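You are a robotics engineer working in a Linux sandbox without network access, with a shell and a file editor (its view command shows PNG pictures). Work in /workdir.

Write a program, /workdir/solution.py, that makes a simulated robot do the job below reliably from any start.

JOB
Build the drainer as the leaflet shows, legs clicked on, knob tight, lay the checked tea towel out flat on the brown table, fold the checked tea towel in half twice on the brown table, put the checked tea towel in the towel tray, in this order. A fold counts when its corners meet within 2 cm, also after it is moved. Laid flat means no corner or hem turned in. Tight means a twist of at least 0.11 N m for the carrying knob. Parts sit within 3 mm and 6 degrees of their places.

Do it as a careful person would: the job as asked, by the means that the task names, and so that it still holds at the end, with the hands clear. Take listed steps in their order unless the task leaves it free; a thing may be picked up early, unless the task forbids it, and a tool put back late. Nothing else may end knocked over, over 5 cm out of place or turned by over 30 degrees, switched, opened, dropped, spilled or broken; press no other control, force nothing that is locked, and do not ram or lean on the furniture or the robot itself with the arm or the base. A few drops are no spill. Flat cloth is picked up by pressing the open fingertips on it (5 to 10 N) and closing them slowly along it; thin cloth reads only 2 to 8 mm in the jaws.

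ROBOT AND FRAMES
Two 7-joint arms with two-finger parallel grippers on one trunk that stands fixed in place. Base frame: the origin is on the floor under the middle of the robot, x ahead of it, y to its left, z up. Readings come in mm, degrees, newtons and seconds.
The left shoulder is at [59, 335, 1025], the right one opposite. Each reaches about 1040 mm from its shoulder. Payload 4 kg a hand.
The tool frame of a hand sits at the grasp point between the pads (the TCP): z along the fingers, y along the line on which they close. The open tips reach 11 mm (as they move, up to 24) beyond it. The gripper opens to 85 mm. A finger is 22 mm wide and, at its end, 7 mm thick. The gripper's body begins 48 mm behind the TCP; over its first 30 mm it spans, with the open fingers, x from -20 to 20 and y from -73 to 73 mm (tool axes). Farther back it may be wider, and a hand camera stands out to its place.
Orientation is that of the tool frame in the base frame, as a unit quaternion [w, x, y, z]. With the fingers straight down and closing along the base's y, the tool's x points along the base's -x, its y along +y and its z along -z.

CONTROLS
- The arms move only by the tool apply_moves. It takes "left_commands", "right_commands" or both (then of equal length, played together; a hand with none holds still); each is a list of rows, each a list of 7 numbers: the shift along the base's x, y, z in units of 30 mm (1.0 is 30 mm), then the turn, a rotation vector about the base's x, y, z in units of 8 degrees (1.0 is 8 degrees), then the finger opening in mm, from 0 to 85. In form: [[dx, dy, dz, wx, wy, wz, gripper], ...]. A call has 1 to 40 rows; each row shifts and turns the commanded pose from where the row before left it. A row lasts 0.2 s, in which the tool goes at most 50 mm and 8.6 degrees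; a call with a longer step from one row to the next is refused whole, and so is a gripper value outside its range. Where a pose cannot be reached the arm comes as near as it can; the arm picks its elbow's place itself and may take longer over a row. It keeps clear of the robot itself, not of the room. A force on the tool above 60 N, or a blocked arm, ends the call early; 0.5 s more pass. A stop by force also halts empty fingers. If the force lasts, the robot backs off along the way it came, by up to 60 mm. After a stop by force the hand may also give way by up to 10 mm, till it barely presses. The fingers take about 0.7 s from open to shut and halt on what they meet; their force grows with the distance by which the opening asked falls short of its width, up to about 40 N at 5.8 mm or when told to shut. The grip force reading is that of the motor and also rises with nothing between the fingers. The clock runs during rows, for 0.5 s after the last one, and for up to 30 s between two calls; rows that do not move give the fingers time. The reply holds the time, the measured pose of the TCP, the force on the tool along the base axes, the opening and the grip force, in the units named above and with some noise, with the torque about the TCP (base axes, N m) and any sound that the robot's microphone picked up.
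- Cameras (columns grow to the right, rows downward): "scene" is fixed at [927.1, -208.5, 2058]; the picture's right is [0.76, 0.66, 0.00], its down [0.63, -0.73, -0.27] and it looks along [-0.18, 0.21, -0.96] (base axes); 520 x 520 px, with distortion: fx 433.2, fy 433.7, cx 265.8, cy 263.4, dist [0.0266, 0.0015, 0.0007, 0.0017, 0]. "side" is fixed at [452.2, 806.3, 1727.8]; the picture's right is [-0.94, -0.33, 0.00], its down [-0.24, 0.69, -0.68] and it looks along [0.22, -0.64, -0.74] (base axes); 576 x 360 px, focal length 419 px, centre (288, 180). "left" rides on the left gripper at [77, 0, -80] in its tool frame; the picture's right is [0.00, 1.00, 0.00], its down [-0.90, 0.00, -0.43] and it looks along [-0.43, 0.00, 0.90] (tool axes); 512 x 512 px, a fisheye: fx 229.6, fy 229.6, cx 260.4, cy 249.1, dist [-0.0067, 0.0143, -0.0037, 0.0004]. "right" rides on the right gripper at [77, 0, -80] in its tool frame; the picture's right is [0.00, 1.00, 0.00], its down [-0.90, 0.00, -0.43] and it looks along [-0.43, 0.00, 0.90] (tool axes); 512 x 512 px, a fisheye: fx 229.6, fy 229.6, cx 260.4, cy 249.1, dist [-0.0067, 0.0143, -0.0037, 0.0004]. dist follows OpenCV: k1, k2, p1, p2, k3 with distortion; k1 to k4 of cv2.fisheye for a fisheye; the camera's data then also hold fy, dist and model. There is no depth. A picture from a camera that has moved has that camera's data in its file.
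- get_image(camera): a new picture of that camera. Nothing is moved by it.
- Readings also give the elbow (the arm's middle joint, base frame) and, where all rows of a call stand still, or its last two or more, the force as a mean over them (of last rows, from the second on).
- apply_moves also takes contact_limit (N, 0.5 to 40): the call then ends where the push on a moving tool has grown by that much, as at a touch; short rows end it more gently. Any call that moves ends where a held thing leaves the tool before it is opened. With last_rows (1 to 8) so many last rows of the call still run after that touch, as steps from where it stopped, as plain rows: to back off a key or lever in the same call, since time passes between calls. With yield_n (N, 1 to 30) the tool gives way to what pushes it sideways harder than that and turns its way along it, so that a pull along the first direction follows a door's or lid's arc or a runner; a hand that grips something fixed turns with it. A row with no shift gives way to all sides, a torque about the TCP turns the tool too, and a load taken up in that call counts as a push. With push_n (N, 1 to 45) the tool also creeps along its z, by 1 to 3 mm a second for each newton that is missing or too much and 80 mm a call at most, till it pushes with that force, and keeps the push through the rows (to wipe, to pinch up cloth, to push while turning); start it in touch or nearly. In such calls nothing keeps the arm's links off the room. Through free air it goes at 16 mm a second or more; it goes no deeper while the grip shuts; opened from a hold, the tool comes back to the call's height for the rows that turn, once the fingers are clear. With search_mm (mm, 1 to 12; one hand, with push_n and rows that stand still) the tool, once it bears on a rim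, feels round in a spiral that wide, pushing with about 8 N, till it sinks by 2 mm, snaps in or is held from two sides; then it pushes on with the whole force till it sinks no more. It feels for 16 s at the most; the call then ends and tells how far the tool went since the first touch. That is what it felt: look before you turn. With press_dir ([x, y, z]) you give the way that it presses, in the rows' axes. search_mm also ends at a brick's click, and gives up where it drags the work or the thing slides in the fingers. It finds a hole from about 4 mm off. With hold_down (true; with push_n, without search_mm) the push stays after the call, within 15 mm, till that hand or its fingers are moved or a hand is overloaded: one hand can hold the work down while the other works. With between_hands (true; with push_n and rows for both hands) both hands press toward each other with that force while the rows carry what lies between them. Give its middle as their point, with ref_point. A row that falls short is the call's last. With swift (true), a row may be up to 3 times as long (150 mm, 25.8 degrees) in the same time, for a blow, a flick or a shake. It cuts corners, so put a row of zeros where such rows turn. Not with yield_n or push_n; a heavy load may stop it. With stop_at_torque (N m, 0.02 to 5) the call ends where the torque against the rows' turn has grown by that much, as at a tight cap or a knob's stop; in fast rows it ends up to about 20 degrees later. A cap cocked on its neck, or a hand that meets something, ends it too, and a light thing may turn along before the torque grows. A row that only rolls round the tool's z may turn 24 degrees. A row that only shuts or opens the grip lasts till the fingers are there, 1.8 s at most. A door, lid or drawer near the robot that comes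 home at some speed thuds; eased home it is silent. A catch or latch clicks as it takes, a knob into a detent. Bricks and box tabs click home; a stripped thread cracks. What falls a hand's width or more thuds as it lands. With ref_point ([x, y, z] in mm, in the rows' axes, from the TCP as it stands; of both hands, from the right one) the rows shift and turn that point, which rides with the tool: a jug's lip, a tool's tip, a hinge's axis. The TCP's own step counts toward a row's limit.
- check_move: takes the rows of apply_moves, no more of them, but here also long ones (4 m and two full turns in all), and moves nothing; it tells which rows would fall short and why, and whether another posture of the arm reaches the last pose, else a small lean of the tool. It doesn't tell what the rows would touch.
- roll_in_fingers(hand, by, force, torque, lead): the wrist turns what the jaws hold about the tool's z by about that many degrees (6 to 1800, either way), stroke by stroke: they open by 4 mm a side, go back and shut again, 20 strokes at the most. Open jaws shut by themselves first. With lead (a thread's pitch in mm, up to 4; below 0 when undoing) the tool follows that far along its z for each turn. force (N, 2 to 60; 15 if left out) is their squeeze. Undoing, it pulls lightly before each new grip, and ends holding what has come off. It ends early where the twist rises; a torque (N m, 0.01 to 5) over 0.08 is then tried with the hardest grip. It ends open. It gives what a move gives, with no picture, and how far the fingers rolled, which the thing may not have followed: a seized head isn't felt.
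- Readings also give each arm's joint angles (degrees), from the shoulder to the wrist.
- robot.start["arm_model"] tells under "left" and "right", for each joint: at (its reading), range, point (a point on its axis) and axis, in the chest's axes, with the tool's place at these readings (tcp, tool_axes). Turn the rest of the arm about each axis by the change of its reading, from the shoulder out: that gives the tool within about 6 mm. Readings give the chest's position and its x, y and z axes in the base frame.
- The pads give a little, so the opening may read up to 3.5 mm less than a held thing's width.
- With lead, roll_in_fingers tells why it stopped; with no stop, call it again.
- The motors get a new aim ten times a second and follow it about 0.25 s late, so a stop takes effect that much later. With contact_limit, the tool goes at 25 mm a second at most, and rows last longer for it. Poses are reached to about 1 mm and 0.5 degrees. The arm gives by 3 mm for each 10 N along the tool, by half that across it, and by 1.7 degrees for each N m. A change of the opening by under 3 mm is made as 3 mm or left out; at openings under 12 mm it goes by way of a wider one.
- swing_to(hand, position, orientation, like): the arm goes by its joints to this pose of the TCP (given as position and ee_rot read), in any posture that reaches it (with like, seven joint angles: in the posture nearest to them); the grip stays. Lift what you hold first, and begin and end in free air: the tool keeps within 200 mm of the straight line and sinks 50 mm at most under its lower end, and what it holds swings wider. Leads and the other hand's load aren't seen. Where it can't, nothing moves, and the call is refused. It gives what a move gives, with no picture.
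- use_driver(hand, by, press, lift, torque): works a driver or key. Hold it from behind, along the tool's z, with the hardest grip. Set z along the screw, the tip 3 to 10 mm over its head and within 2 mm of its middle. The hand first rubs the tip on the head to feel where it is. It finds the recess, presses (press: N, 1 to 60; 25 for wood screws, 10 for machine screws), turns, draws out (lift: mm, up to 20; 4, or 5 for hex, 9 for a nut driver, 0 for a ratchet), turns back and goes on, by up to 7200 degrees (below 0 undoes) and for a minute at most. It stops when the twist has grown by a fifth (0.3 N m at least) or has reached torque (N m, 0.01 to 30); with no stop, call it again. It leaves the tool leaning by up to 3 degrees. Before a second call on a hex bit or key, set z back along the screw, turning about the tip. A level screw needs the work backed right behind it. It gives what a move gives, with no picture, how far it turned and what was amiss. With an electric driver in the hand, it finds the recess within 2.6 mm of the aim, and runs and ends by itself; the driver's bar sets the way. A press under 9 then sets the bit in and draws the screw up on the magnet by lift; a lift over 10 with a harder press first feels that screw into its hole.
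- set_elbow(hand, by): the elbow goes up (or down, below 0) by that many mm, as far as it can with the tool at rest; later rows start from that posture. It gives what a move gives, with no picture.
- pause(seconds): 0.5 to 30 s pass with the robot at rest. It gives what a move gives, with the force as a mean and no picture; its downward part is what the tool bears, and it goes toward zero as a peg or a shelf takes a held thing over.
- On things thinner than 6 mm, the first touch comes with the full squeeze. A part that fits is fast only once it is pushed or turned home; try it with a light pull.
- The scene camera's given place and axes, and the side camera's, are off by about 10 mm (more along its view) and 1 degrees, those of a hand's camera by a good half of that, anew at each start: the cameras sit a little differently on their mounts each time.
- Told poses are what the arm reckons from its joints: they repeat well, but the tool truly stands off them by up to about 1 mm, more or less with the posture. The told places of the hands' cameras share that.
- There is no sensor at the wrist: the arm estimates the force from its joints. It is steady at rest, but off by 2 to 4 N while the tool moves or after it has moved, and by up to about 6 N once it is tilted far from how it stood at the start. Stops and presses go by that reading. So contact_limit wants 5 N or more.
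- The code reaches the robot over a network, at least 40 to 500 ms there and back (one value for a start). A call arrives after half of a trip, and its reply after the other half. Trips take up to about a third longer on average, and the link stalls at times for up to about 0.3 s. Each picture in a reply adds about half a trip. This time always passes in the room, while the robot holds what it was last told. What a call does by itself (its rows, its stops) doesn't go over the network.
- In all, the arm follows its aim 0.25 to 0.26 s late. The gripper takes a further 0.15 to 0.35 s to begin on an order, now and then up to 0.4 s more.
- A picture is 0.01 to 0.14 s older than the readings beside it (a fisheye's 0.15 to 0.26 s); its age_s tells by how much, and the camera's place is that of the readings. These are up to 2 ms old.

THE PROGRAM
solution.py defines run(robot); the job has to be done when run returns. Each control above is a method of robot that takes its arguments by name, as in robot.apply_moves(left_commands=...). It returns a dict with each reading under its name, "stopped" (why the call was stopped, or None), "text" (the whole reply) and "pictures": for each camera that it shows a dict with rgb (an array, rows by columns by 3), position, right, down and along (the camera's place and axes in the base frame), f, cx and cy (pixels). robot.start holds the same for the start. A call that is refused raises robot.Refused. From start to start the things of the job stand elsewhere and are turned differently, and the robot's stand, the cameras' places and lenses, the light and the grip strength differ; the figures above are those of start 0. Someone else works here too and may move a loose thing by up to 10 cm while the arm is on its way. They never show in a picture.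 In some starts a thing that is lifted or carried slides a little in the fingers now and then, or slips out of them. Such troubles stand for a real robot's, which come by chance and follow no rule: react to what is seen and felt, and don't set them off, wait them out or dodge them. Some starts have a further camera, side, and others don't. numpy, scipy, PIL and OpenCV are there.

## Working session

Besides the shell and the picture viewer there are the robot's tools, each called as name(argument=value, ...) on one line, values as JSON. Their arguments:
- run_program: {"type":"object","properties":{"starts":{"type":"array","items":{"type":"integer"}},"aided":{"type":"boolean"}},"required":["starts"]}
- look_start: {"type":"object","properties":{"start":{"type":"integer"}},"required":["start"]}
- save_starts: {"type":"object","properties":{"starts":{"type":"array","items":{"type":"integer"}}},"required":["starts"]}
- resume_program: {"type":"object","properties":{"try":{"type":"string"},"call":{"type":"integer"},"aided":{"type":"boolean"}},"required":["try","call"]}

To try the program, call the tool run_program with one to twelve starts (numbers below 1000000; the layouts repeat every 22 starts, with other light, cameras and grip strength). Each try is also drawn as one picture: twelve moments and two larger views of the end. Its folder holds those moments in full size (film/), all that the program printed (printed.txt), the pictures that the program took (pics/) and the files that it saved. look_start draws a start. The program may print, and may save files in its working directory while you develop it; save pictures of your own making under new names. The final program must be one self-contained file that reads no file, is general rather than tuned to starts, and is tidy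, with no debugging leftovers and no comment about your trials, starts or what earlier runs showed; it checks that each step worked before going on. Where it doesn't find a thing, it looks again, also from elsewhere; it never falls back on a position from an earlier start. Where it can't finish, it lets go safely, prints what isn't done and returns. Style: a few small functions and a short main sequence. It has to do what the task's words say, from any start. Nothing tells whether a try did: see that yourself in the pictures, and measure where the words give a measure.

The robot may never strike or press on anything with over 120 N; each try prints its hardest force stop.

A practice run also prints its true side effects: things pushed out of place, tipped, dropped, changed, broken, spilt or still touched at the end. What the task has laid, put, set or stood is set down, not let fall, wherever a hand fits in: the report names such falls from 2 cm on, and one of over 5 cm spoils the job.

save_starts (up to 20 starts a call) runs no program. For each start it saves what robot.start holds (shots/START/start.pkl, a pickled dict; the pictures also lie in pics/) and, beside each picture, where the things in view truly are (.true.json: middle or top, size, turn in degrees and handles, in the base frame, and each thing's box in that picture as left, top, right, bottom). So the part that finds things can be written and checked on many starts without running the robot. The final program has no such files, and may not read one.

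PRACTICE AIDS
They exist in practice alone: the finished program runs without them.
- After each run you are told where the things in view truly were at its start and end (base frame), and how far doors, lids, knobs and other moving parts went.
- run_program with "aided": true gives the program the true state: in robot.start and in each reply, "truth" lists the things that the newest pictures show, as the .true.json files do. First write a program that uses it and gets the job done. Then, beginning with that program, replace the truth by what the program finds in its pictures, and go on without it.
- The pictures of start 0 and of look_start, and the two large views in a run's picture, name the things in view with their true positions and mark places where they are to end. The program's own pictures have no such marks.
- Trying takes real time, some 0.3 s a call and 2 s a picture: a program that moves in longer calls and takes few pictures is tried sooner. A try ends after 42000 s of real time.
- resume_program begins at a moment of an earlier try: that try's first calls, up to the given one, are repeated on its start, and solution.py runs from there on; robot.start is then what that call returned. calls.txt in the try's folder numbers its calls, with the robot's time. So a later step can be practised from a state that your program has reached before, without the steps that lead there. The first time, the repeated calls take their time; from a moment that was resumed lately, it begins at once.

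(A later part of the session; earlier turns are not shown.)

```bash
cd /workdir && cat src/f_cloth.py src/z_main.py
```

```text
# ---------------------------------------------------------------- seeing the towel
# A cover marks the spots of the table's plan that the towel lies on.

TOWEL = np.array([512.0, 369.0])
PACKET = np.array([251.0, 184.0])
BITE = 17.0   # how far the fingertips reach in from a hem that is held by its faces
LAY_AWAY = [(-45, 410, 10), (-45, 300, 10), (0, 210, 10), (220, 70, 15), (345, 20, 24), (378, 8, 24)]   # for carry_between
LAY_NEAR = [(400, 430, 55), (380, 380, 52), (360, 340, 48), (100, 90, 25), (5, 14, 20)]
DRAG_NEAR = [(400, 430, 55), (380, 380, 52), (300, 340, 42), (100, 130, 25), (5, 35, 15), (-65, 10, 0)]
PLAN = grid((440, -600), (1100, 600), TABLE, 2)
SPOTS = PLAN[..., :2]
TABLE_EDGE = Slab("table's edge", "wood", lambda eye: pieces(np.linspace((0, 150, 0), (0, -150, 0), 21)), *[None] * 4)
Layout = namedtuple("Layout", "edge lane free tray drainer")


def lay_of_the_land(arms, drainer):
    """The table's near edge, the middle of the lane between tray and drainer, where a hand has room, and those two."""
    park(arms, "left")
    tray = calibrate(arms, "right", TRAY)
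    right = placed(tray, [(x, TRAY.size[1] / 2, 0) for x in np.array([-0.5, 0.5]) * TRAY.size[0]])[:, 1].max()
    left = placed(drainer, np.array(PEGS) * 82 / 68)[:, 1].min()
    lane = min((left + right) / 2, right + 300)
    for y in (0, -60, 60):
        arms.move({"right": view_pose("right", lane + y)})
        edge, share = fit(arms.picture("right"), TABLE_EDGE, [500, lane + y, TABLE, 0, 0, 0], [0], (14, 5, 2))
        if share > 0.4:
            free = beside(drainer, PLAN, 68) & (np.abs(outside(tray, PLAN)) > 30)
            return Layout(edge[0], lane, free & (SPOTS[..., 0] > edge[0] + 12) & (SPOTS[..., 0] < 895), tray, drainer)
    raise Unfinished("the table's edge is not to be found")


def outside(tray, points):
    """How far points lie outside the tray's rim."""
    return (np.abs((points - tray[:3]) @ stance(tray))[..., :2] - np.divide(TRAY.size, 2)).max(-1)


def view_pose(hand, y, x=555.0):
    return pose_of(hand, (x, y), TABLE + 256, 0, (10, 0))


def overhead(arms, hand):
    return in_reach(hand, raised(arms.aim[hand], OVER_KNOB + 10))


def park_pose(hand):
    return view_pose(hand, 400 * SIDE[hand], 520)


def ready_pose(hand):
    return end_grip(hand, (530, 0, 0), 130, 0, 260, 50)


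def park(arms, hand):
    """Take a hand out of the way, its wrist bent down."""
    if arms.reply[hand + "_joint angles"][5] < -20:
        arms.move({hand: [raised(arms.aim[hand], TABLE + 220), ready_pose(hand)]}, 85)
        arms.lift_elbow(hand)
        arms.swing(hand, park_pose(hand), WRIST_DOWN)
    arms.move({hand: [overhead(arms, hand), park_pose(hand)]}, 85)


def cover_seen(arms, hands, y, height):
    """The towel's cover as the first hand sees it left of `y`, and the last one right of it."""
    pics = [arms.picture(hand) for hand in hands]
    red, white = (np.where(SPOTS[..., 1] > y, *(sample(p, p[tint], PLAN + [0, 0, height]) for p in (pics[0], pics[-1]))) > least
                  for tint, least in (("red", 0.3), ("white", 0.45)))
    body = cv2.morphologyEx(cv2.morphologyEx(np.uint8(red), cv2.MORPH_OPEN, disc(1)), cv2.MORPH_CLOSE, disc(7))
    body = cv2.morphologyEx(body | white & cv2.dilate(body, disc(4)), cv2.MORPH_CLOSE, disc(3))
    labels = ndimage.label(ndimage.binary_fill_holes(body))[0]
    return labels == 1 + np.bincount(labels.ravel(), minlength=2)[1:].argmax()


def survey(arms, views, height=2):
    """The towel's cover; `views` gives the y from which each hand looks."""
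    for x in (555, 680, 500):
        arms.move({h: [overhead(arms, h), view_pose(h, y, x)] for h, y in views.items()}, 85)
        cover = cover_seen(arms, views, np.mean(list(views.values())), height)
        if cover.sum() > 1500:
            return cover
    raise Unfinished("the towel is not to be found")


def survey_lane(arms, layout):
    return survey(arms, {hand: layout.lane + 150 * SIDE[hand] for hand in HANDS})


def heading_of(cover):
    """The bearing across the cover's longer side."""
    _, sides, angle = cv2.minAreaRect(SPOTS[cover].astype(np.float32))
    return wrap(angle + 90 * (sides[0] > sides[1]), 180)


def corners_of(cover, heading):
    """Far left, near left, near right and far right, as seen along `heading`."""
    points = SPOTS[cover]
    return np.array([points[np.argmax(points @ unit(heading + turn))] for turn in (45, 135, -135, -45)])


def share_of(cover, size):
    return 4 * cover.sum() / np.prod(size)


def bluntness(cover):
    """The largest share of a disc round a corner that the towel covers: about 0.3 if no corner is turned in."""
    return max(cover[np.linalg.norm(SPOTS - corner, axis=-1) < 28].mean() for corner in corners_of(cover, heading_of(cover)))


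def is_rectangle(cover, size, slack):
    """Whether the cover is a full rectangle with sharp corners and sides within `slack` of this size."""
    corners = corners_of(cover, heading_of(cover))
    excess = np.linalg.norm(corners - np.roll(corners, 1, axis=0), axis=1) - np.tile(size, 2)
    full = share_of(cover, size) > 1 - slack / size[1]
    return np.abs(excess).max() < slack and full and bluntness(cover) < 0.35 + slack / 600


# ---------------------------------------------------------------- handling cloth

def on_table(hand, xy, heading, lean=0.0):
    """The pose, leaning no more than it has to, in which the shut fingertips touch the table."""
    towards = heading + 180 * (unit(heading) @ (xy - SHOULDER[hand][:2]) < 0)
    pose = pose_of(hand, xy, TABLE, heading, lean * unit(towards), towards)
    return shifted(pose, z=11 * np.sin(np.radians(np.linalg.norm(pose[4:]))))


def touch_down(arms, poses, opening):
    poses = {hand: shifted(pose, z=3 - tip_loss(opening)) for hand, pose in poses.items()}
    arms.move({h: [raised(arms.aim[h], TABLE + 60), shifted(p, z=70), shifted(p, z=22)] for h, p in poses.items()}, opening)
    arms.move(poses, step=5, contact_limit=8)


def lift(arms, hands, height=70):
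    arms.move({hand: [shifted(arms.aim[hand], z=15), shifted(arms.aim[hand], z=height)] for hand in hands}, step=30)


def let_go(arms, hands, opening):
    arms.fingers(hands, [opening])
    lift(arms, hands)


def gripping(arms):
    return [hand for hand in HANDS if arms.opening[hand] == 0 and arms.width(hand) > 0.25]


def tighten(arms):
    """Fingers that have halted on the cloth with little force are told anew to shut."""
    for _ in range(2):
        slack = [hand for hand in gripping(arms) if arms.reply[hand + "_finger_force"] < 20]
        if slack:
            arms.fingers(slack, [3.2, 0])


def gather(arms, poses, opening, force):
    """Press the open fingertips on the cloth, shut them slowly along it and lift a little."""
    touch_down(arms, poses, opening)
    closing = np.linspace(opening, 0, 4 + int(opening / 12))
    arms.fingers(poses, [opening] * 2 + [*closing, 0], push_n=force, press_dir=DOWN)
    arms.move({hand: shifted(arms.aim[hand], z=20) for hand in poses}, step=10)
    tighten(arms)


def pinch(arms, poses, middle, opening):
    """Take hold of one layer; a hand that misses or takes a wad tries again, wider and nearer the middle."""
    for wider, thickest in ((0, 3.8), (8, 4.6), (16, 30)):
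        gather(arms, {h: shifted(p, *(wider * unit(bearing(middle - p[:2])))) for h, p in poses.items()}, opening + wider, 8)
        poses = {hand: pose for hand, pose in poses.items() if not 0.25 < arms.width(hand) < thickest}
        if not poses:
            return True
        arms.move({hand: shifted(arms.aim[hand], z=-15) for hand in poses})
        let_go(arms, poses, opening + wider + 8)
    return False


def press_and_slide(arms, paths, opening):
    """Move the cloth, with all its layers, under the fingertips; the paths have one pose per row."""
    touch_down(arms, {hand: path[0] for hand, path in paths.items()}, opening)
    arms.play({hand: [(arms.aim[hand] + pose - path[0], opening) for pose in [path[0]] * 2 + [*path, path[-1]]]
               for hand, path in paths.items()}, push_n=10, press_dir=DOWN)
    lift(arms, paths)


def string_out(arms, layout):
    """Put the towel back in the lane with whichever hand still has it."""
    holding = gripping(arms)
    if len(holding) == 2:
        arms.fingers(["left"], [40])
    for hand in holding[-1:]:
        park(arms, HANDS[hand == "left"])
        start = arms.aim[hand][0] - layout.edge, (arms.aim[hand][1] - layout.lane) * SIDE[hand], 400, 15
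        way = [start, (start[0], -40, 400, 15), (290, -60, 400, 40), (250, 170, 15, 12)]
        arms.move({hand: [pose_of(hand, (layout.edge + x, layout.lane + y * SIDE[hand]), TABLE + z, 0, (lean, 0))
                          for x, y, z, lean in way]}, step=30)
        let_go(arms, [hand], 40)


def carry_between(arms, layout, headings, way, width):
    """Take the towel, `width` between the hands, along rows of x from the table's edge, height and lean."""
    paths = {h: [pose_of(h, (layout.edge + x, layout.lane + SIDE[h] * width / 2), TABLE + z, headings[h], (lean, 0))
                 for x, z, lean in way] for h in HANDS}
    arms.move(paths, step=30)
    tighten(arms)
    return len(gripping(arms)) == 2


def apart(arms):
    return np.linalg.norm(arms.aim["left"][:2] - arms.aim["right"][:2])


def spread(arms, width, **options):
    arms.move({hand: shifted(arms.aim[hand], y=SIDE[hand] * (width - apart(arms)) / 2) for hand in HANDS}, **options)
    return apart(arms)


def stretch(arms, least):
    """Draw the hands apart until the cloth is taut, which a second pull confirms; gives the width to hold it at."""
    spread(arms, max(least, apart(arms) + 12), step=12)
    width = spread(arms, TOWEL[0], step=5, contact_limit=5)
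    while width < TOWEL[0] - 100 and spread(arms, TOWEL[0], step=5, contact_limit=5) > width + 12:
        width = apart(arms)
    return width - 6


# ---------------------------------------------------------------- laying the towel out

def best_spot(hand, cover, layout, merit, heading, margin=11):
    """The spot of most merit where both fingertips, closing across `heading`, are well on the cloth."""
    depth, across = 2 * ndimage.distance_transform_edt(cover), 10 * unit(heading + 90)
    fits = np.minimum(*(ndimage.shift(depth, s * across, order=1) for s in (1, -1))) >= margin
    fits &= layout.free & (np.linalg.norm(SPOTS - SHOULDER[hand][:2], axis=-1) < 890)
    if not fits.any():
        raise Unfinished("the towel lies where it cannot be pinched")
    return SPOTS[fits][np.argmax(merit[fits])]


def facing(hand, xy, wanted):
    """The heading nearest to the wanted one in which the hand reaches a spot without leaning far."""
    outward = bearing(xy - SHOULDER[hand][:2])
    return next((h for h in np.linspace(wanted, outward, 10) if -20 < on_table(hand, xy, h)[4:] @ unit(h) < 35), outward)


def take_hold(arms, layout, cover, poses, opening):
    """Pinch with both hands; where they would be in each other's way, one pinches first and leans aside."""
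    middle, distance = SPOTS[cover].mean(0), np.linalg.norm(poses["left"][:2] - poses["right"][:2])
    if distance > 220:
        return pinch(arms, poses, middle, opening)
    first, second = HANDS if beside(layout.drainer, shifted(poses["left"], y=150), 50) else HANDS[::-1]
    park(arms, second)
    if not pinch(arms, {first: poses[first]}, middle, 32):
        return False
    arms.move({first: np.r_[shifted(arms.aim[first], y=SIDE[first] * max(10, 135 - distance))[:5], -35 * SIDE[first]]})
    return pinch(arms, {second: poses[second]}, middle, opening)


def open_heap(arms, layout, cover):
    """Take a heap by its left tip and by the hem at its middle, untwist what is between and lay it down."""
    heading = heading_of(cover)
    along, depth = SPOTS @ unit(heading + 90), SPOTS @ unit(heading)
    middle = (along[cover].min() + along[cover].max()) / 2
    tip = best_spot("left", cover, layout, along - depth, heading - 15, 7)
    hem = best_spot("right", cover, layout, -depth - 3 * np.abs(along - middle), heading, 8)
    poses = {"left": on_table("left", tip, heading - 15, 20), "right": on_table("right", hem, heading + 45, 12)}
    return take_hold(arms, layout, cover, poses, 36) and draw_over_table(arms, layout, {"left": 0, "right": 135}, LAY_NEAR, 320)


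def lay_by_hem(arms, layout, cover, ahead, side):
    """Take the two corners that are far (side 1) or near (side -1) as seen along `ahead`, and lay the towel down."""
    poses, headings = {}, {}
    for hand in HANDS:
        merit = SPOTS @ (SIDE[hand] * unit(ahead + 90) + side * unit(ahead))
        heading = facing(hand, best_spot(hand, cover, layout, merit, ahead), ahead)
        poses[hand] = on_table(hand, best_spot(hand, cover, layout, merit, heading), heading, 12)
        headings[hand] = heading - ahead
    course = LAY_AWAY if side > 0 else DRAG_NEAR if share_of(cover, TOWEL) > 0.85 else LAY_NEAR
    return take_hold(arms, layout, cover, poses, 32) and draw_over_table(arms, layout, headings, course, apart(arms))


def draw_over_table(arms, layout, headings, course, span):
    """Hang the towel up taut and lay it down, the held hem leading: away over the table's edge, or towards the robot."""
    away = course is LAY_AWAY
    arms.move({hand: shifted(arms.aim[hand], y=SIDE[hand] * 30 * (apart(arms) < 170), z=60) for hand in HANDS})
    if not carry_between(arms, layout, headings, [(140, 410, 20) if away else (260, 410, 35)], np.clip(span - 25, 185, 300)):
        return False
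    width = stretch(arms, span - 30)
    hang, *way = course
    if len(gripping(arms)) < 2 or not carry_between(arms, layout, headings, [hang], width):
        return False
    arms.fingers(HANDS, [0] * 2)
    if not carry_between(arms, layout, headings, way, width):
        return False
    if away:
        arms.fingers(HANDS, [0] * 2, push_n=7, press_dir=DOWN)
        arms.play({h: [(shifted(arms.aim[h], y=SIDE[h] * 20 * share), 44 * share) for share in (0.2, 0.4, 0.6, 0.8, 1, 1)]
                   for h in HANDS}, push_n=7, press_dir=DOWN)
    let_go(arms, HANDS, 44 if away else 30)
    return True


def fetch(arms, layout, cover):
    """Pinch, with the nearer hand, a towel that has come to lie outside the lane."""
    middle = SPOTS[cover].mean(0)
    hand = HANDS[int(middle[1] < layout.lane)]
    heading = bearing(middle - SHOULDER[hand][:2])
    spot = best_spot(hand, cover, layout, -np.linalg.norm(SPOTS - middle, axis=-1), heading)
    park(arms, HANDS[hand == "left"])
    pinch(arms, {hand: shifted(on_table(hand, spot, heading), z=5)}, middle, 40)


def lies_crosswise(cover):
    """Whether the towel's longer side clearly runs away from the robot."""
    deep, wide = (np.ptp(SPOTS[cover] @ unit(wrap(heading_of(cover), 90) + turn)) for turn in (0, 90))
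    return deep > min(1.25 * wide, max(wide, TOWEL[1] + 20))


def lay_flat(arms, layout, untouched):
    """Lay the towel by its near and its far hem in turn, or by a side hem to turn it, until it is flat; gives its cover."""
    side = -1
    for attempt in range(18):
        cover = survey_lane(arms, layout)
        heading, stray = heading_of(cover), np.mean(layout.free[cover] & (outside(layout.tray, PLAN[cover]) > 0)) < 0.55
        if is_rectangle(cover, TOWEL, min(22, 12 + attempt)) and abs(heading) < 30 and SPOTS[cover][:, 0].min() > layout.edge - 8:
            return cover
        if lies_crosswise(cover):
            side = -1
        elif attempt % 7 == 6:
            side, heading = -1, wrap(heading, 90) + 90 * (-1) ** attempt
        else:
            heading = wrap(heading, 90)
        if untouched and attempt == 0 and abs(heading) < 45 and share_of(cover, TOWEL) < 0.24:
            laid = open_heap(arms, layout, cover)
        else:
            laid = fetch(arms, layout, cover) if stray else lay_by_hem(arms, layout, cover, heading, side)
        if laid:
            side = -side
        else:
            string_out(arms, layout)
    raise Unfinished("the towel does not come to lie flat")


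# ---------------------------------------------------------------- folding the towel

def fold_lengthwise(arms, layout, cover):
    """Lift the flat towel by the ends of its long middle line and draw it back over the table's edge."""
    far_left, near_left, near_right, far_right = corners_of(cover, heading_of(cover))
    ends = {"left": (far_left + near_left) / 2, "right": (far_right + near_right) / 2}
    middle = (ends["left"] + ends["right"]) / 2
    inward = {hand: bearing(middle - end) for hand, end in ends.items()}
    poses = {hand: on_table(hand, ends[hand] + 13 * unit(inward[hand]), inward[hand]) for hand in HANDS}
    way = [(180, 110, 0), (120, 220, 0), (-40, 220, 0), (-40, 90, 0), (20, 45, 0), (190, 20, 0), (205, 10, 0)]
    if pinch(arms, poses, middle, 36) and carry_between(arms, layout, {h: -90 * SIDE[h] for h in HANDS}, way, apart(arms)):
        let_go(arms, HANDS, 16)
    string_out(arms, layout)


def turn_strip(arms, layout, cover):
    """Swing the strip a quarter round under the shut fingertips, so that its left end comes near the table's edge."""
    heading = heading_of(cover)
    start, goal = corners_of(cover, heading).mean(0), np.array([layout.edge + TOWEL[0] / 2 + 18, layout.lane - 30])

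    def pose(hand, out, lean, towards, share):
        middle = start + (goal - start) * [np.sin(share * np.pi / 2), share ** 3]
        pose = pose_of(hand, middle + out * unit((heading - 90) * (1 - share)), TABLE, towards + 90 * share - 45,
                       lean * (0.3 + 0.7 * share) * unit(towards))
        return shifted(pose, z=13 * np.sin(np.radians(np.hypot(*pose[4:]))))

    press_and_slide(arms, {hand: [pose(hand, *role, share) for share in np.linspace(0, 1, 37)]
                           for hand, *role in (("left", -180, 25, -30), ("right", 165, 42, 20))}, 0.0)


def near_hem(cover):
    """The middle of the cover's near end with the bearing across that end, and half its width."""
    left, right = corners_of(cover, wrap(heading_of(cover), 90))[1:3]
    return np.r_[(left + right) / 2, bearing(left - right) - 90], np.linalg.norm(left - right) / 2


def jut_out(arms, layout, height):
    """Slide the folded towel until its near end juts squarely over the table's edge; gives that end."""
    park(arms, "left")
    aimed = False
    for _ in range(6):
        hem, half = near_hem(survey(arms, {"right": layout.lane - 50}, height))
        if aimed and hem[0] < layout.edge - 3:
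            break
        aimed = hem[0] > layout.edge + 3 and abs(hem[2]) < 12
        goal, inside = (-26, 62) if aimed else (30, 200)
        goal = np.array([layout.edge + goal, np.clip(hem[1], layout.lane - 55, layout.lane - 5), 0])
        way = np.linspace(hem, goal, min(36, 4 + int(np.abs((hem - goal) * (1, 1, 2)).max() / 7)))
        press_and_slide(arms, {"right": [shifted(on_table("right", h[:2] + inside * unit(h[2]), h[2]), z=height) for h in way]}, 85)
    return hem, half


def end_grip(hand, hem, half, ahead, z, pitch):
    """The pose of a hand that comes from the side and behind, with its jaws on the two faces of a hem."""
    tip = placed(np.r_[hem[:2], TABLE, hem[2], 0, 0], [ahead, SIDE[hand] * half, z])
    turn = Rotation.from_euler("ZYZ", [hem[2], pitch, -51 * SIDE[hand]], degrees=True)
    return posed(tip, turn * turn_of([0, 0, 0, 90 * SIDE[hand], 90, 0]), 70 * SIDE[hand])


def carry_end(arms, hem, half, way, step=30):
    """Take the held end along rows of distance ahead of `hem`, height and pitch."""
    arms.move({hand: [end_grip(hand, hem, half, *row) for row in way] for hand in HANDS}, step=step)
    tighten(arms)


def take_end(arms, layout, height):
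    """Take the folded towel by both near corners, with all its layers, and lift them; gives where, and the hands' half span."""
    for _ in range(3):
        hem, half = jut_out(arms, layout, height)
        hem, half = np.array([layout.edge - 6, hem[1], 0]), half - 26
        way = [(half + 66, 15, 90, 40), (half + 60, -6, -8, 15), (half, 0, -8, 15)]
        for hand in HANDS:
            park(arms, hand)
            arms.swing(hand, ready_pose(hand), WRIST_BACK)
        arms.move({hand: [end_grip(hand, hem, *row) for row in way] for hand in HANDS}, 70)
        arms.play({hand: [(end_grip(hand, hem, half, 0, min(height, 34 - 0.6 * w), 15), w) for w in (60, 50, 40, 25, 10, 0, 0)]
                   for hand in HANDS})
        tighten(arms)
        if len(gripping(arms)) == 2:
            carry_end(arms, hem, half, [(2, 25, 25), (20, 110, 45), (20, 280, 50)])
            return hem, half
        arms.fingers(HANDS, [70])
        arms.move({hand: [end_grip(hand, hem, *row) for row in way[::-1]] for hand in HANDS})
        park(arms, "right")
    raise Unfinished("the folded towel's end cannot be gripped")


def lay_end(arms, hem, half, z):
    """Lay the held end down on `hem` and let go; False if a hand had lost it."""
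    carry_end(arms, hem, half, [(BITE, z, 65)], 10)
    held = len(gripping(arms)) == 2
    let_go(arms, HANDS, 26)
    for hand in HANDS:
        park(arms, hand)
    return held


def fold_across(arms, layout):
    """Hang the strip up by one end, draw its lower half on to the table and lay the held end back on the other."""
    edge, half = take_end(arms, layout, 4)
    carry_end(arms, edge, half, [(-40, 525, 50), (-40, 400, 50)])
    carry_end(arms, edge, half, [(5, 290, 55), (150, 250, 55), (370, 250, 55), (285, 250, 55), (175, 140, 57)], 25)
    cover = cover_seen(arms, HANDS[::-1], edge[1], 3) & (SPOTS[..., 0] < edge[0] + 130)
    seen = cover.sum() > 500
    hem = near_hem(cover)[0] if seen else edge + [30, 0, 0]
    for row in ((110, 105, 58), (60, 58, 62)):
        for hand in HANDS:
            arms.lift_elbow(hand)
        carry_end(arms, hem, half, [row], 15)
    return lay_end(arms, hem, half, 15) and seen


def fold_twice(arms, layout, cover, slack):
    """Fold the flat towel in half twice; False if a fold does not come out even."""
    fold_lengthwise(arms, layout, cover)
    cover = survey_lane(arms, layout)
    if not is_rectangle(cover, TOWEL / [1, 2], slack):
        return False
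    turn_strip(arms, layout, cover)
    return fold_across(arms, layout) and is_rectangle(survey(arms, {"right": layout.lane - 50}, 6), PACKET, slack)


# ---------------------------------------------------------------- putting the towel away

def put_in_tray(arms, layout, slack):
    """Hang the folded towel over the tray's far end and lay it in; False if it does not come to lie there."""
    tray = locate(arms, "right", TRAY, layout.tray, OVER_KNOB + 60, 45.0)
    hem, half = np.r_[placed(tray, [14 - TOWEL[0] / 4, 0, 0])[:2], tray[3]], take_end(arms, layout, 6)[1]
    carry_end(arms, hem, half, [(120, 310, 25), (228, 300, 15)])
    carry_end(arms, hem, half, [(225, 240, 15), (180, 180, 25), (50, 55, 62)], 20)
    if not lay_end(arms, hem, half, 26):
        return False
    tray = locate(arms, "right", TRAY, tray, OVER_KNOB + 60, 45.0)
    cover = survey(arms, {"right": tray[1]}, 10)
    return outside(tray, PLAN[cover]).max() < 5 and is_rectangle(cover, PACKET, slack)


def finish_towel(arms, drainer):
    layout = lay_of_the_land(arms, drainer)
    for attempt in range(4):
        cover = lay_flat(arms, layout, attempt == 0)
        slack = 15 + 2 * attempt
        if fold_twice(arms, layout, cover, slack) and put_in_tray(arms, layout, slack):
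            return
    raise Unfinished("the towel does not come to lie evenly folded in the tray")


# ---------------------------------------------------------------- the job

def clear_hands(arms):
    """Set down what a hand still holds, open both and take them out of the way."""
    arms.carried = None
    for hand in HANDS:
        if arms.opening[hand] == 0 and arms.width(hand) > 0.25:
            pose = arms.aim[hand]
            arms.move({hand: np.r_[max(pose[0], 560), pose[1], TABLE + 10, pose[3:]]}, contact_limit=7)
            arms.fingers([hand], [min(85, arms.width(hand) + 16)])
        arms.move({hand: overhead(arms, hand)})
        park(arms, hand)


def run(robot):
    arms = Arms(robot)
    to_do = ["build the drainer", "lay the towel flat, fold it twice and put it in the tray"]
    try:
        for hand in HANDS:
            arms.swing(hand, park_pose(hand), WRIST_DOWN)
        drainer = build_drainer(arms)
        to_do.pop(0)
        finish_towel(arms, drainer)
        to_do.pop(0)
    except (Unfinished, robot.Refused) as trouble:
        print(f"Stopped, as {trouble}. Not done: {'; '.join(to_do)}.")
    clear_hands(arms)
```

```bash
cd /workdir && for f in dev/trace.py dev/dtrace.py dev/ctrace.py dev/clear.py dev/exp11.py dev/fake.py rl.sh cl.sh scratch/lib.py scratch/ed.py; do echo "=== $f"; cat $f; done
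```

```text
=== dev/trace.py


# ---------------------------------------------------------------- DEV ONLY
import functools, json, traceback
LOG = open("log.txt", "w"); DEPTH = [0]; STATE = {'pics': 0, 'truth': {}}
def fmt(x):
    if isinstance(x, (Part, Slab)): return x.name
    if isinstance(x, (Layout,)): return 'L(%.1f,%.1f,%s)' % (x.edge, x.lane, fmt(x.tray)) if not STATE.get('sv') else ''
    if isinstance(x, np.ndarray): return str(np.round(x, 1).tolist()).replace(' ', '') if x.size < 30 else '<%d>' % x.size
    if isinstance(x, (float, np.floating)): return '%.2f' % x
    if isinstance(x, (tuple, list)): return '(' + ','.join(map(fmt, x)) + ')'
    if isinstance(x, dict): return '{' + ','.join('%s:%s' % (k, fmt(v)) for k, v in x.items()) + '}' if 'rgb' not in x else 'pic'
    return '' if isinstance(x, (Arms, Drainer)) else str(x)
def log(*a): print(' ' * DEPTH[0] + ' '.join(map(fmt, a)), file=LOG, flush=True)
def traced(name):
    f = globals()[name]
    @functools.wraps(f)
    def g(*a, **k):
        log('>', name, *a, k or ''); DEPTH[0] += 1
        try: r = f(*a, **k)
        finally: DEPTH[0] -= 1
        if r is not None: log('<', name, r)
        return r
    globals()[name] = g
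def valued(name):
    f = globals()[name]
    def g(*a, **k):
        r = f(*a, **k); log('=', name, r); return r
    globals()[name] = g
class Spy:
    def __init__(s, robot): s.r = robot; s.start = robot.start; s.Refused = robot.Refused; s.n = 0; s.t = 0
    def __getattr__(s, name):
        def call(**k):
            if s.t > STATE.get('cap', 1e9): raise TimeoutError('cap')
            try: r = getattr(s.r, name)(**k)
            except s.Refused as e: log('REFUSED', name, str(e)[:300]); raise
            s.n += 1; s.t = r.get('time') or s.t
            if name == 'get_image':
                STATE['pics'] += 1; T = r.get('truth') or []
                log('#%d' % s.n, 'pic', STATE['pics'], k['camera'])
                for t in T:
                    if 'own_corners' in t and STATE.get('cloth'): log('   towel', np.int32(t['own_corners']).tolist(), 'top', t['top_z'], str(t.get('lies_open')))
                json.dump(T, open('truth%03d.json' % STATE['pics'], 'w'))
            elif name != 'pause':
                extra = [l[:110] for l in r['text'].split('\n') if l and not l.startswith(('time', 'left_', 'right_', 'chest', 'stopped', '(left joints', '(right joints'))]
                opts = {a: b for a, b in k.items() if 'commands' not in a and a not in ('position', 'orientation', 'like')}
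                for h in HANDS:
                    if h + '_commands' in k or k.get('hand') == h:
                        log('#%d' % s.n, '%.0fs' % s.t, h[0], np.array(r[h + '_position']), 'w', '%.1f/%.0f' % (r[h + '_width'], r[h + '_finger_force']), 'F', np.array(r[h + '_contact_force']), 'q' + str(np.int32(r[h + '_joint angles']).tolist()).replace(' ', ''), 'e%d' % r[h + '_elbow'][1], opts or '', (r['stopped'] or '')[:130].replace('the force on the tool changed by as much as was asked; the commanded pose now lies on the row', 'TOUCH'), extra or '')
            return r
        return call
def guarded(robot, body):
    robot = Spy(robot)
    try: body(Arms(robot))
    except Unfinished as e: print('UNFINISHED', e); log('UNFINISHED', e)
    except Exception as e: print('ERROR', repr(e)[:150]); log(traceback.format_exc())
    print('t', robot.t)
=== dev/dtrace.py
for n in 'locate calibrate find_part find_stray recover set_aside pick_up put_on carry_over sink_in height_at click_leg_on try_plate recover_plate put_plate_on screw_knob_on'.split(): traced(n)
for n in 'fit_mount lying fallen best_grasp lower free_spot tilted_plate'.split(): valued(n)
_fit = fit
def fit(pic, thing, place, free, reaches):
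    r = _fit(pic, thing, place, free, reaches)
    if reaches != (3, 2): log('= fit', thing, np.array(place, float), r, contrast(pic, thing, r[0][:3]) if isinstance(thing, Part) else '')
    return r
_standing = standing
def standing(pic, z):
    r = _standing(pic, z); log('= standing', z, [(k, p[:2]) for k, p in r]); return r
def all_truth(A, tag):
    if 'truth' in A.robot.start:
        for t in A.robot.get_image(camera='scene')['truth']: log('ALL', tag, t['name'], np.array(t.get('centre', t.get('top', [0]))), t.get('tilt', ''), t.get('yaw', ''))
_recover, _recover_plate = recover, recover_plate
def recover(arms, part, drainer):
    all_truth(arms, 'lost'); _recover(arms, part, drainer); all_truth(arms, 'recovered')
def recover_plate(arms, drainer, home):
    all_truth(arms, 'lost'); _recover_plate(arms, drainer, home); all_truth(arms, 'recovered')
=== dev/ctrace.py
for n in 'lay_of_the_land pinch string_out open_heap lay_by_hem draw_over_table fetch lay_flat fold_lengthwise turn_strip jut_out take_end lay_end fold_across fold_twice put_in_tray'.split(): traced(n)
for n in 'stretch near_hem is_rectangle lies_crosswise'.split(): valued(n)
def towel_truth(A, tag):
    if 'truth' not in A.robot.start: return
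    for cam in ('scene', 'left', 'right'):
        for t in A.robot.get_image(camera=cam).get('truth') or []:
            if 'own_corners' in t:
                E = np.array(t['own_corners'], float); STATE['E'] = E
                log('TRUE', tag, np.int32(E).tolist(), 'top', int(t['top_z']), 'open', str(t['lies_open']), 'gaps', np.int32([np.linalg.norm(E[i] - E[j]) for i in range(4) for j in range(i)]).tolist()); return E
_survey = survey
def survey(arms, views, height=2):
    c = _survey(arms, views, height); STATE['sv'] = STATE.get('sv', 0) + 1; np.savez_compressed('cover%02d.npz' % STATE['sv'], c=c)
    h = heading_of(c); K = corners_of(c, h)
    log('SURVEY', STATE['sv'], 'pic', STATE['pics'], 'head', h, np.int32(K).tolist(), 'sides', np.int32(np.linalg.norm(K - np.roll(K, 1, 0), axis=1)).tolist(), 'area %.3f' % share_of(c, TOWEL), 'blunt', bluntness(c), 'ymax', SPOTS[c][:, 1].max())
    towel_truth(arms, 'survey'); return c
def after(name):
    f = globals()[name]
    def g(arms, *a, **k):
        r = f(arms, *a, **k); towel_truth(arms, name); return r
    globals()[name] = g
for n in 'gather carry_between carry_end'.split(): after(n)
_tighten = tighten
def tighten(arms):
    if STATE.get('no_tighten'): return
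    before = {h: (arms.width(h), arms.reply[h + '_finger_force']) for h in gripping(arms)}; n = arms.robot.n
    _tighten(arms)
    if arms.robot.n > n:
        log('TIGHTEN', before, {h: (arms.width(h), arms.reply[h + '_finger_force']) for h in before})
        STATE['drops'] = STATE.get('drops', 0) + (len(gripping(arms)) < len(before))
        STATE['no_tighten'] = STATE['drops'] > 1
=== dev/clear.py
def truth(A, cam='scene'): return A.robot.get_image(camera=cam)['truth']
BASES = [(610,358),(622,393),(617,394),(618,369),(598,336),(610,387),(621,420),(601,355),(610,360),(615,342),(613,371),(612,368),(621,352),(627,373),(608,363),(622,400),(618,418),(616,348),(614,362),(614,406),(614,421),(614,411)]
def layout_no(robot):
    b = [t for t in robot.start['truth'] if t['name'] == 'drainer base'][0]['centre'][:2]
    return int(np.argmin(np.linalg.norm(np.array(BASES) - b, axis=1)))
def clear_table(A):
    names = ('cutlery cup', 'drainer leg', 'carrying knob', 'marker ring')
    home = {h: pose_of(h, (474, 230 * SIDE[h]), 936, 0, (10, 0)) for h in HANDS}
    A.move(home, swift=True, step=100, turn=24)
    def job(h, t):
        x, y, _ = t['centre']
        az = bearing(np.array([x - 59, y - 335 * SIDE[h]])); lean = max(0, (np.hypot(x - 59, y - 335 * SIDE[h]) - 660) / 5)
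        z = {98: 822, 66: 790, 9: 743}[int(max(t['size'][2], 9))] if t.get('tilt', 0) < 30 else 743; w = min(85, t['size'][0] + 18)
        g = pose_of(h, (x, y), z, az * (lean > 0), unit(az) * lean); up = shifted(g, z=861 - g[2] + (45 if z > 800 else 0))
        out = up.copy(); out[0] = 430; out[1] = SIDE[h] * max(y * SIDE[h], 110)
        a = A.aim[h]
        tr = [(a + (up - a) * s, w) for s in (.25, .5, .75, 1)] + [(up + (g - up) * s, w) for s in (.4, .8, 1, 1)] + [(g, 0)] * 3 + [(g + (up - g) * s, 0) for s in (.5, 1)]
        return tr + [(up + (out - up) * s, 0) for s in (.33, .66, 1, 1)] + [(out, w + 5)]
    T = [t for t in A.robot.start['truth'] if t['name'] in names]
    for sweep in range(3):
        for group in ([t for t in T if t['name'] == names[0]], [t for t in T if t['name'] != names[0]]):
            group.sort(key=lambda t: -t['centre'][1])
            while group:
                a = group.pop(0); far = [t for t in group if a['centre'][1] - t['centre'][1] > 175 and t['centre'][1] < 90 and a['centre'][1] > -60]
                if far:
                    group.remove(far[0]); A.play({'left': job('left', a), 'right': job('right', far[0])}, swift=True)
                else:
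                    h = 'left' if a['centre'][1] > 20 else 'right'; o = 'right' if h == 'left' else 'left'; tr = job(h, a); b = A.aim[o].copy()
                    A.play({h: tr, o: [(b + (home[o] - b) * min(1, (i + 1) / 3), A.opening[o]) for i in range(len(tr))]}, swift=True)
        T = [t for t in truth(A) if t['name'] in names and t['centre'][2] > 735 and t['centre'][0] > 495]
        log('left over', A.reply['time'], [(t['name'], t['centre']) for t in T])
        if not T: break
_play, _row = Arms.play, Arms.row
def long_row(self, hand, pose, opening):
    before, after = turn_of(self.aim[hand]), turn_of(pose)
    shift = pose[:3] - self.aim[hand][:3] - after.apply([0, 0, TIP]) + before.apply([0, 0, TIP])
    turn = (after * before.inv()).as_rotvec(degrees=True)
    self.aim[hand], self.opening[hand] = np.array(pose, float), opening
    return [*map(float, shift / 30), *map(float, turn / 8), float(opening)]
def play(self, tracks, **o):
    Arms.row = long_row if o.get('swift') else _row
    return _play(self, tracks, **o)
Arms.play = play
=== dev/exp11.py
DROPS = {3: dict(plate=[0.5, 1.0], ring=[0.3], knob=[0.4], cup=[None, 0.5]),
         4: dict(leg=[0.4, None, 0.9], plate=[0.0], cup=[0.3, None, None, 0.9]),
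         7: dict(leg=[None, 1.0], plate=[0.7], knob=[0.95], cup=[None, 1.0]),
         8: dict(leg=[0.0], plate=[0.3], ring=[1.0], knob=[0.0], cup=[0.0, None, None, None, 0.75]),
         10: dict(leg=[None, None, None, 0.75], plate=[0.85], ring=[0.75], knob=[1.0], cup=[None, None, 0.6])}
def force_drops(plan):
    f, g0, tp = carry_over, grasp, try_plate
    def drop(arms, part, goal, share):
        log('FORCED DROP', part, share); a = arms.aim['left']; p = a + share * (goal - a)
        if share: arms.move({'left': in_reach('left', np.r_[max(p[0], 630) if share < 0.8 else p[0], p[1], goal[2] if part is not BOSS else p[2], p[3:]])})
        arms.carried = None; arms.fingers(['left'], [opening_for(part)]); raise Lost
    def c(arms, part, drainer, seat):
        share = plan[part.name].pop(0) if plan.get(part.name) else None
        if share is not None: drop(arms, part, raised(grip_at(part, drainer, seat), part.grip + (OVER_KNOB if part is CUP else OVER_CUPS + 15)), share)
        return f(arms, part, drainer, seat)
    def t(arms, plate, seat):
        STATE['seat'] = seat
        try: return tp(arms, plate, seat)
        finally: STATE['seat'] = None
    def g(arms, part, *a):
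        r = g0(arms, part, *a)
        if r and part is BOSS and STATE.get('seat') is not None and plan.get('plate'):
            drop(arms, part, np.r_[STATE['seat'][:2], 867, arms.aim['left'][3:]], plan['plate'].pop(0))
        return r
    globals().update(carry_over=c, grasp=g, try_plate=t)
_run = run
def run(robot):
    k = layout_no(robot)
    def full(arms):
        STATE['cap'] = 1900; _run(arms.robot); log('DONE'); towel_truth(arms, 'done'); all_truth(arms, 'done')
    def drops(arms):
        STATE['cap'] = 1900; force_drops(DROPS[k])
        for hand in HANDS: arms.swing(hand, park_pose(hand), WRIST_DOWN)
        try: build_drainer(arms); print('built')
        finally: STATE['cap'] = 1e9; all_truth(arms, 'done')
        clear_hands(arms)
    def cloth(arms):
        STATE['cap'] = 800
        base = [t for t in robot.start['truth'] if t['name'] == 'drainer base'][0]['centre']
        clear_table(arms)
        layout = lay_of_the_land(arms, calibrate(arms, 'left', BASE))
        for _ in range(5):
            fetch(arms, layout, survey_lane(arms, layout)); string_out(arms, layout)
            lay_flat(arms, layout, False); print('flat', arms.robot.t); log('FLAT AGAIN')
    guarded(robot, drops if k in DROPS else cloth if k in (5, 6, 9) else full)
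=== dev/fake.py
"""kinematic stand-in robot (pseudo-inverse IK like the real one) to catch errors before a real run"""
import pickle, json, numpy as np, copy, kin
from scipy.spatial.transform import Rotation as Rot
def segdist(a,b,c,d):
    s=np.linspace(0,1,12)[:,None]; return np.linalg.norm((a+(b-a)*s)[:,None]-(c+(d-c)*s)[None],axis=2).min()
class Fake:
    class Refused(Exception): pass
    def __init__(s,n,q=None,verbose=False):
        s.start=pickle.load(open(f'/workdir/shots/{n}/start.pkl','rb')); s.start['truth']=json.load(open(f'/workdir/shots/{n}/pics/000_scene.true.json'))['things']
        s.st={k:v for k,v in s.start.items() if k!='pictures'}; s.st['pictures']={}; s.verbose=verbose
        s.q={h:np.array(q[h] if q else s.start[h+'_joint angles'],float) for h in ('left','right')}; s.read(); s.start.update({k:v for k,v in s.st.items() if k!='pictures'}); s.n=0
    def read(s):
        for h,q in s.q.items():
            p,T,J,P=kin.fk(h,q); r=Rot.from_matrix(T).as_quat()
            s.st.update({h+'_position':list(p),h+'_ee_rot':[r[3],*r[:3]],h+'_joint angles':list(q),h+'_elbow':list(P[3]),h+'_finger_force':35})
    def apply_moves(s,**k):
        st=s.st=copy.deepcopy(s.st); m=3 if k.get('swift') else 1; s.n+=1
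        hs=[h for h in s.q if k.get(h+'_commands')]; n=len(k[hs[0]+'_commands']); assert n<=40
        goal={h:kin.fk(h,s.q[h])[:2] for h in hs}; note={}
        def worst(key,v): note[key]=max(note.get(key,-1e9),round(float(v)))
        for i in range(n):
            for h in hs:
                r=np.array(k[h+'_commands'][i]); w=r[3:6]*8; p,T=goal[h]
                pure=np.linalg.norm(r[:3])<1e-6 and np.linalg.norm(np.cross(w,T[:,2]))<0.3
                assert np.linalg.norm(r[:3])*30<=50*m and np.linalg.norm(w)<=max(8.6*m,24*pure) and 0<=r[6]<=85,(h,r)
                q0=s.q[h]
                for _ in range(2):
                    p=p+r[:3]*15; T=Rot.from_rotvec(w/2,degrees=True).as_matrix()@T; s.q[h]=kin.step(h,s.q[h],p,T,n=2)
                goal[h]=p,T; tcp,R,J,P=kin.fk(h,s.q[h]); e=np.linalg.norm(tcp-p); d=np.linalg.norm(P[5]-P[1]); q=s.q[h]
                if e>2: worst(h+' MISS',e)
                if d>722: worst(h+' far',d)
                for j in np.flatnonzero((q<kin.LO+6)|(q>kin.HI-6)): worst(h+' lim%d'%(j+1),abs(q[j]))
                if np.abs(q-q0).max()>25: worst(h+' fast',np.abs(q-q0).max())
                if h=='left' and P[3][1]>600: worst('left ELBOW y',P[3][1])
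                for t in np.linspace(0,1,6):
                    x=P[3]+(P[5]-P[3])*t
                    if x[0]>450 and x[2]<830 or h=='left' and x[0]>470 and x[1]>190 and x[2]<960: worst(h+' LOW',-x[2])
                st[h+'_width']=max(r[6],2)
            L,R=(kin.fk(h,s.q[h]) for h in s.q); d=min(segdist(a,b,c,e) for a,b in ((L[3][3],L[3][5]),(L[3][5],L[3][6])) for c,e in ((R[3][3],R[3][5]),(R[3][5],R[3][6])))
            if d<170: worst('ARMS',-d)
        s.read(); st['time']+=n*.2+.8; st['text']=''; st['stopped']=None
        if note or s.verbose: print('#%d'%s.n,*(f"{h[0]} {np.int32(st[h+'_position']).tolist()} q{np.int32(s.q[h]).tolist()} e{np.int32(st[h+'_elbow']).tolist()}".replace(', ',',') for h in hs),note or '')
        return st
    def pause(s,**k): s.st['time']+=1; return s.st
    def get_image(s,camera): return dict(pictures={camera:s.start['pictures'].get(camera)},truth=[],stopped=None,text='')
    def set_elbow(s,hand,by):
        q=s.q[hand]; p,T,J,P=kin.fk(hand,q); z1=P[3][2]+by
        for _ in range(200):
            P=kin.fk(hand,q); v=np.linalg.svd(P[2])[2][-1]; z=P[3][3][2]
            best=min((kin.step(hand,q+sg*v*2,p,T,n=2) for sg in (1,-1)),key=lambda x:abs(kin.fk(hand,x)[3][3][2]-z1))
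            if abs(kin.fk(hand,best)[3][3][2]-z1)>=abs(z-z1)-.02: break
            q=best
        s.q[hand]=q; s.st=copy.deepcopy(s.st); s.read(); s.st['text']=''; s.st['stopped']=None
        if s.verbose: print('elbow',hand,np.int32(q),np.int32(s.st[hand+'_elbow']))
        return s.st
    def swing_to(s,hand,position,orientation,like):
        T=Rot.from_quat(np.roll(orientation,-1)).as_matrix(); p=np.array(position); q=np.array(like,float)
        for i in range(80):
            F=kin.fk(hand,q); e=np.r_[(p-F[0])/1000,Rot.from_matrix(T@F[1].T).as_rotvec()]; J=F[2]; Ji=J.T@np.linalg.inv(J@J.T+1e-4*np.eye(6))
            d=np.degrees(Ji@e)+(i<70)*.3*(np.eye(7)-np.linalg.pinv(J)@J)@(like-q); q=np.clip(q+d/max(1,np.abs(d).max()/15),kin.LO,kin.HI)
        path=np.array([kin.fk(hand,s.q[hand]+(q-s.q[hand])*t)[0] for t in np.linspace(0,1,21)]); dev=np.linalg.norm(np.cross(path-path[0],(p-path[0])/np.linalg.norm(p-path[0])),axis=1).max()
        s.q[hand]=q; s.st=copy.deepcopy(s.st); s.read(); s.st['text']=''; s.st['stopped']=None; s.st['time']+=3
        if s.verbose or dev>190: print('swing',hand,np.int32(q),np.int32(s.st[hand+'_elbow']),'off line',int(dev),'sink',int(min(path[0,2],p[2])-path[:,2].min()))
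        return s.st
=== rl.sh
# rl.sh RUN START : recovery digest
python3 - $1 $2 <<'P'
import re,sys
out=[]; t=0; part=None; T={}
name={'leg':'drainer leg','cup':'cutlery cup','knob':'carrying knob','ring':'marker ring','plate':'hole plate'}
I=lambda s:re.sub(r'\.\d+','',s).replace('-0,','0,').replace('-0]','0]')
for l in open(f'/workdir/runs/{sys.argv[1]}_start{sys.argv[2]}/log.txt'):
    l=l.strip()
    if m:=re.match(r'#(\d+) (\d+)s',l): t=int(m[2]); c=m[1]
    if m:=re.match(r'> put_on +(\w+)',l): part=m[1]
    elif l.startswith('> put_plate_on'): part='plate'
    elif l.startswith('> lay_of_the'): out.append(f'\nCLOTH t{t}'); break
    elif m:=re.match(r'FORCED DROP (.*)',l): out.append(f'\nDROP {m[1]} t{t} #{c}')
    elif 'left the tool' in l and ' w ' in l and 'contact_limit' not in l and 'push_n' not in l: out.append(f'\nSLIP {part} t{t} #{c} '+I(re.search(r'\[\S+\]',l)[0]))
    elif m:=re.match(r'ALL (lost) (.*) (\[\S+\]) (\d+) (\S+)',l):
        if m[2]==name[part] and (int(m[4])>2 or part in('ring','plate','knob')): out.append(f'true{I(m[3])}/{m[4]}')
    elif m:=re.match(r'< find_stray \((\S+\]),',l): out.append('|'+I(m[1]))
    elif m:=re.match(r'= tilted_plate (\S+)',l): out.append('|'+I(m[1]))
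    elif l.startswith('> find_stray'): out.append(f'f{t}'); rec=1
    elif m:=re.match(r'= best_grasp (\S+)',l):
        if out and out[-1][0]=='|': out.append('g'+I(m[1]))
    elif m:=re.match(r'= lower (\S+)',l):
        if out and out[-1][0] in 'gs|': out.append('low'+I(m[1]))
    elif m:=re.match(r'= free_spot (\S+)',l): out.append('s'+I(m[1]))
    elif l.startswith('< sink_in True') and out and not out[-1].startswith('OK'): out.append(f'OK{t}')
    elif re.search('UNFIN|Error:|passed its limit|blocked',l): out.append('!!'+l[:30])
    if 'thud' in l: out.append('thud')
print(' '.join(out), 'END',t)
P
=== cl.sh
# cl.sh RUN START : compact cloth log
python3 - $1 $2 <<'P'
import re,sys
out=[]
for l in open(f'/workdir/runs/{sys.argv[1]}_start{sys.argv[2]}/log.txt'):
    l=l.strip()
    if m:=re.match(r'SURVEY (\d+).* sides (\S+) area (\S+) blunt (\S+)',l): out.append(f'\nS{m[1]} {m[2]} a{m[3]} b{m[4]}')
    elif m:=re.match(r'TRUE survey (\S+) top (\d+) open (\S+) gaps (\S+)',l): out.append(f'top{m[2]} g{m[4]}')
    elif m:=re.match(r'TRUE hang.* gaps (\S+)',l): out.append('hang'+m[1])
    elif m:=re.match(r'> lay_by_hem .*> (\S+) (\S+)$',l): out.append(f'|hem{float(m[1]):.0f}/{m[2]}')
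    elif m:=re.match(r'> (open_heap|fetch|smooth_strip|fold_lengthwise|lift_strip|grip_overhang|press_and_slide)',l): out.append('|'+m[1].split('_')[0])
    elif m:=re.match(r'= stretch (\d+)',l): out.append('str'+m[1])
    elif m:=re.match(r'< (draw_over_table|lift_strip|pinch|put_in_tray) (False|\(\))',l): out.append(m[1][:5]+'-FAIL')
    elif m:=re.match(r'#\d+ (\d+)s ([lr]) \[(\d+)\S*?,(-?\d+).* w (\S+) F.*push_n:(8|12)',l): out.append(f'{m[2]}({m[3]},{m[4]})')
    elif m:=re.match(r'TIGHTEN (.*)',l): out.append('T'+re.sub(r'left|right|\.\d+(?=\))|[{}:]|0(?=,)','',m[1]).replace(' ','>'))
    elif re.search('DONE|FORCED|UNFIN|Error:|out of reach|overload|above 60',l): out.append('!!'+(l[:8]+'reach' if 'reach' in l else l[:60]))
print(' '.join(out))
P
=== scratch/lib.py
exec(open('/workdir/scratch/s0.py').read())
def pics_of(run,s):
    fs=sorted((x for x in glob.glob(f'/workdir/runs/{run}_start{s}/pics/*.png') if '/000_' not in x),key=lambda x:int(x.split('/')[-1].split('_')[0]))
    L=open(f'/workdir/runs/{run}_start{s}/log.txt').read()
    return {int(c):fs[int(p)-1] for c,p in re.findall(r'#(\d+) pic (\d+)',L)}
def after(run,s,call,k=0):
    P=pics_of(run,s); c=[c for c in sorted(P) if c>call][k]; return c,P[c]
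def mount_of(run,s):
    return np.array(eval(re.search(r'fit_mount \((\[[^]]*\])',open(f'/workdir/runs/{run}_start{s}/log.txt').read())[1]))
def load(run,s,f):
    p=remounted(cam.load(f),mount_of(run,s)); return dict(p,**tints(p))
def marks(run,s):
    L=open(f'/workdir/runs/{run}_start{s}/log.txt').read().split('\n'); out=[]; last=None; tag=None
    for l in L:
        m=re.search(r'#(\d+) pic',l)
        if m: last=int(m[1])
        m=re.search(r'> (put_on +\w+|put_plate_on|try_plate)',l)
        if m: tag=m[1].split()[-1]
        m=re.search(r'< locate (\[.*\])',l)
        if m: out.append((tag,last,np.array(eval(m[1]))))
    return out
def norm(pic):
    rgb = cv2.GaussianBlur(pic["rgb"].astype(np.float32), (0, 0), 0.5) + 4
    warm, yellow = np.moveaxis(np.log(rgb[..., :2] / rgb[..., 1:]), -1, 0)
    wood = (abs(warm - 0.35) < 0.17) & (abs(yellow - 0.27) < 0.15) & (rgb[..., 0] > 60)
    return rgb / np.median(rgb[wood], axis=0)
def save(ims,cols,name='m'):
    ims=[np.dstack([np.uint8(np.clip(np.nan_to_num(i),0,1)*255)]*3) if i.ndim==2 else i for i in ims]
    while len(ims)%cols: ims.append(ims[0]*0)
    cv2.imwrite(f'/workdir/v/{name}.png',np.vstack([np.hstack(ims[i:i+cols]) for i in range(0,len(ims),cols)])[...,::-1])
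=== scratch/ed.py
def sub(p,*pairs):
    s=open(p).read()
    for a,b in pairs:
        assert s.count(a)==1,(p,a,s.count(a))
        s=s.replace(a,b)
    open(p,'w').write(s)
def between(p,a,b,new):
    s=open(p).read(); i=s.index(a); j=s.index(b,i); open(p,'w').write(s[:i]+new+s[j:])
```

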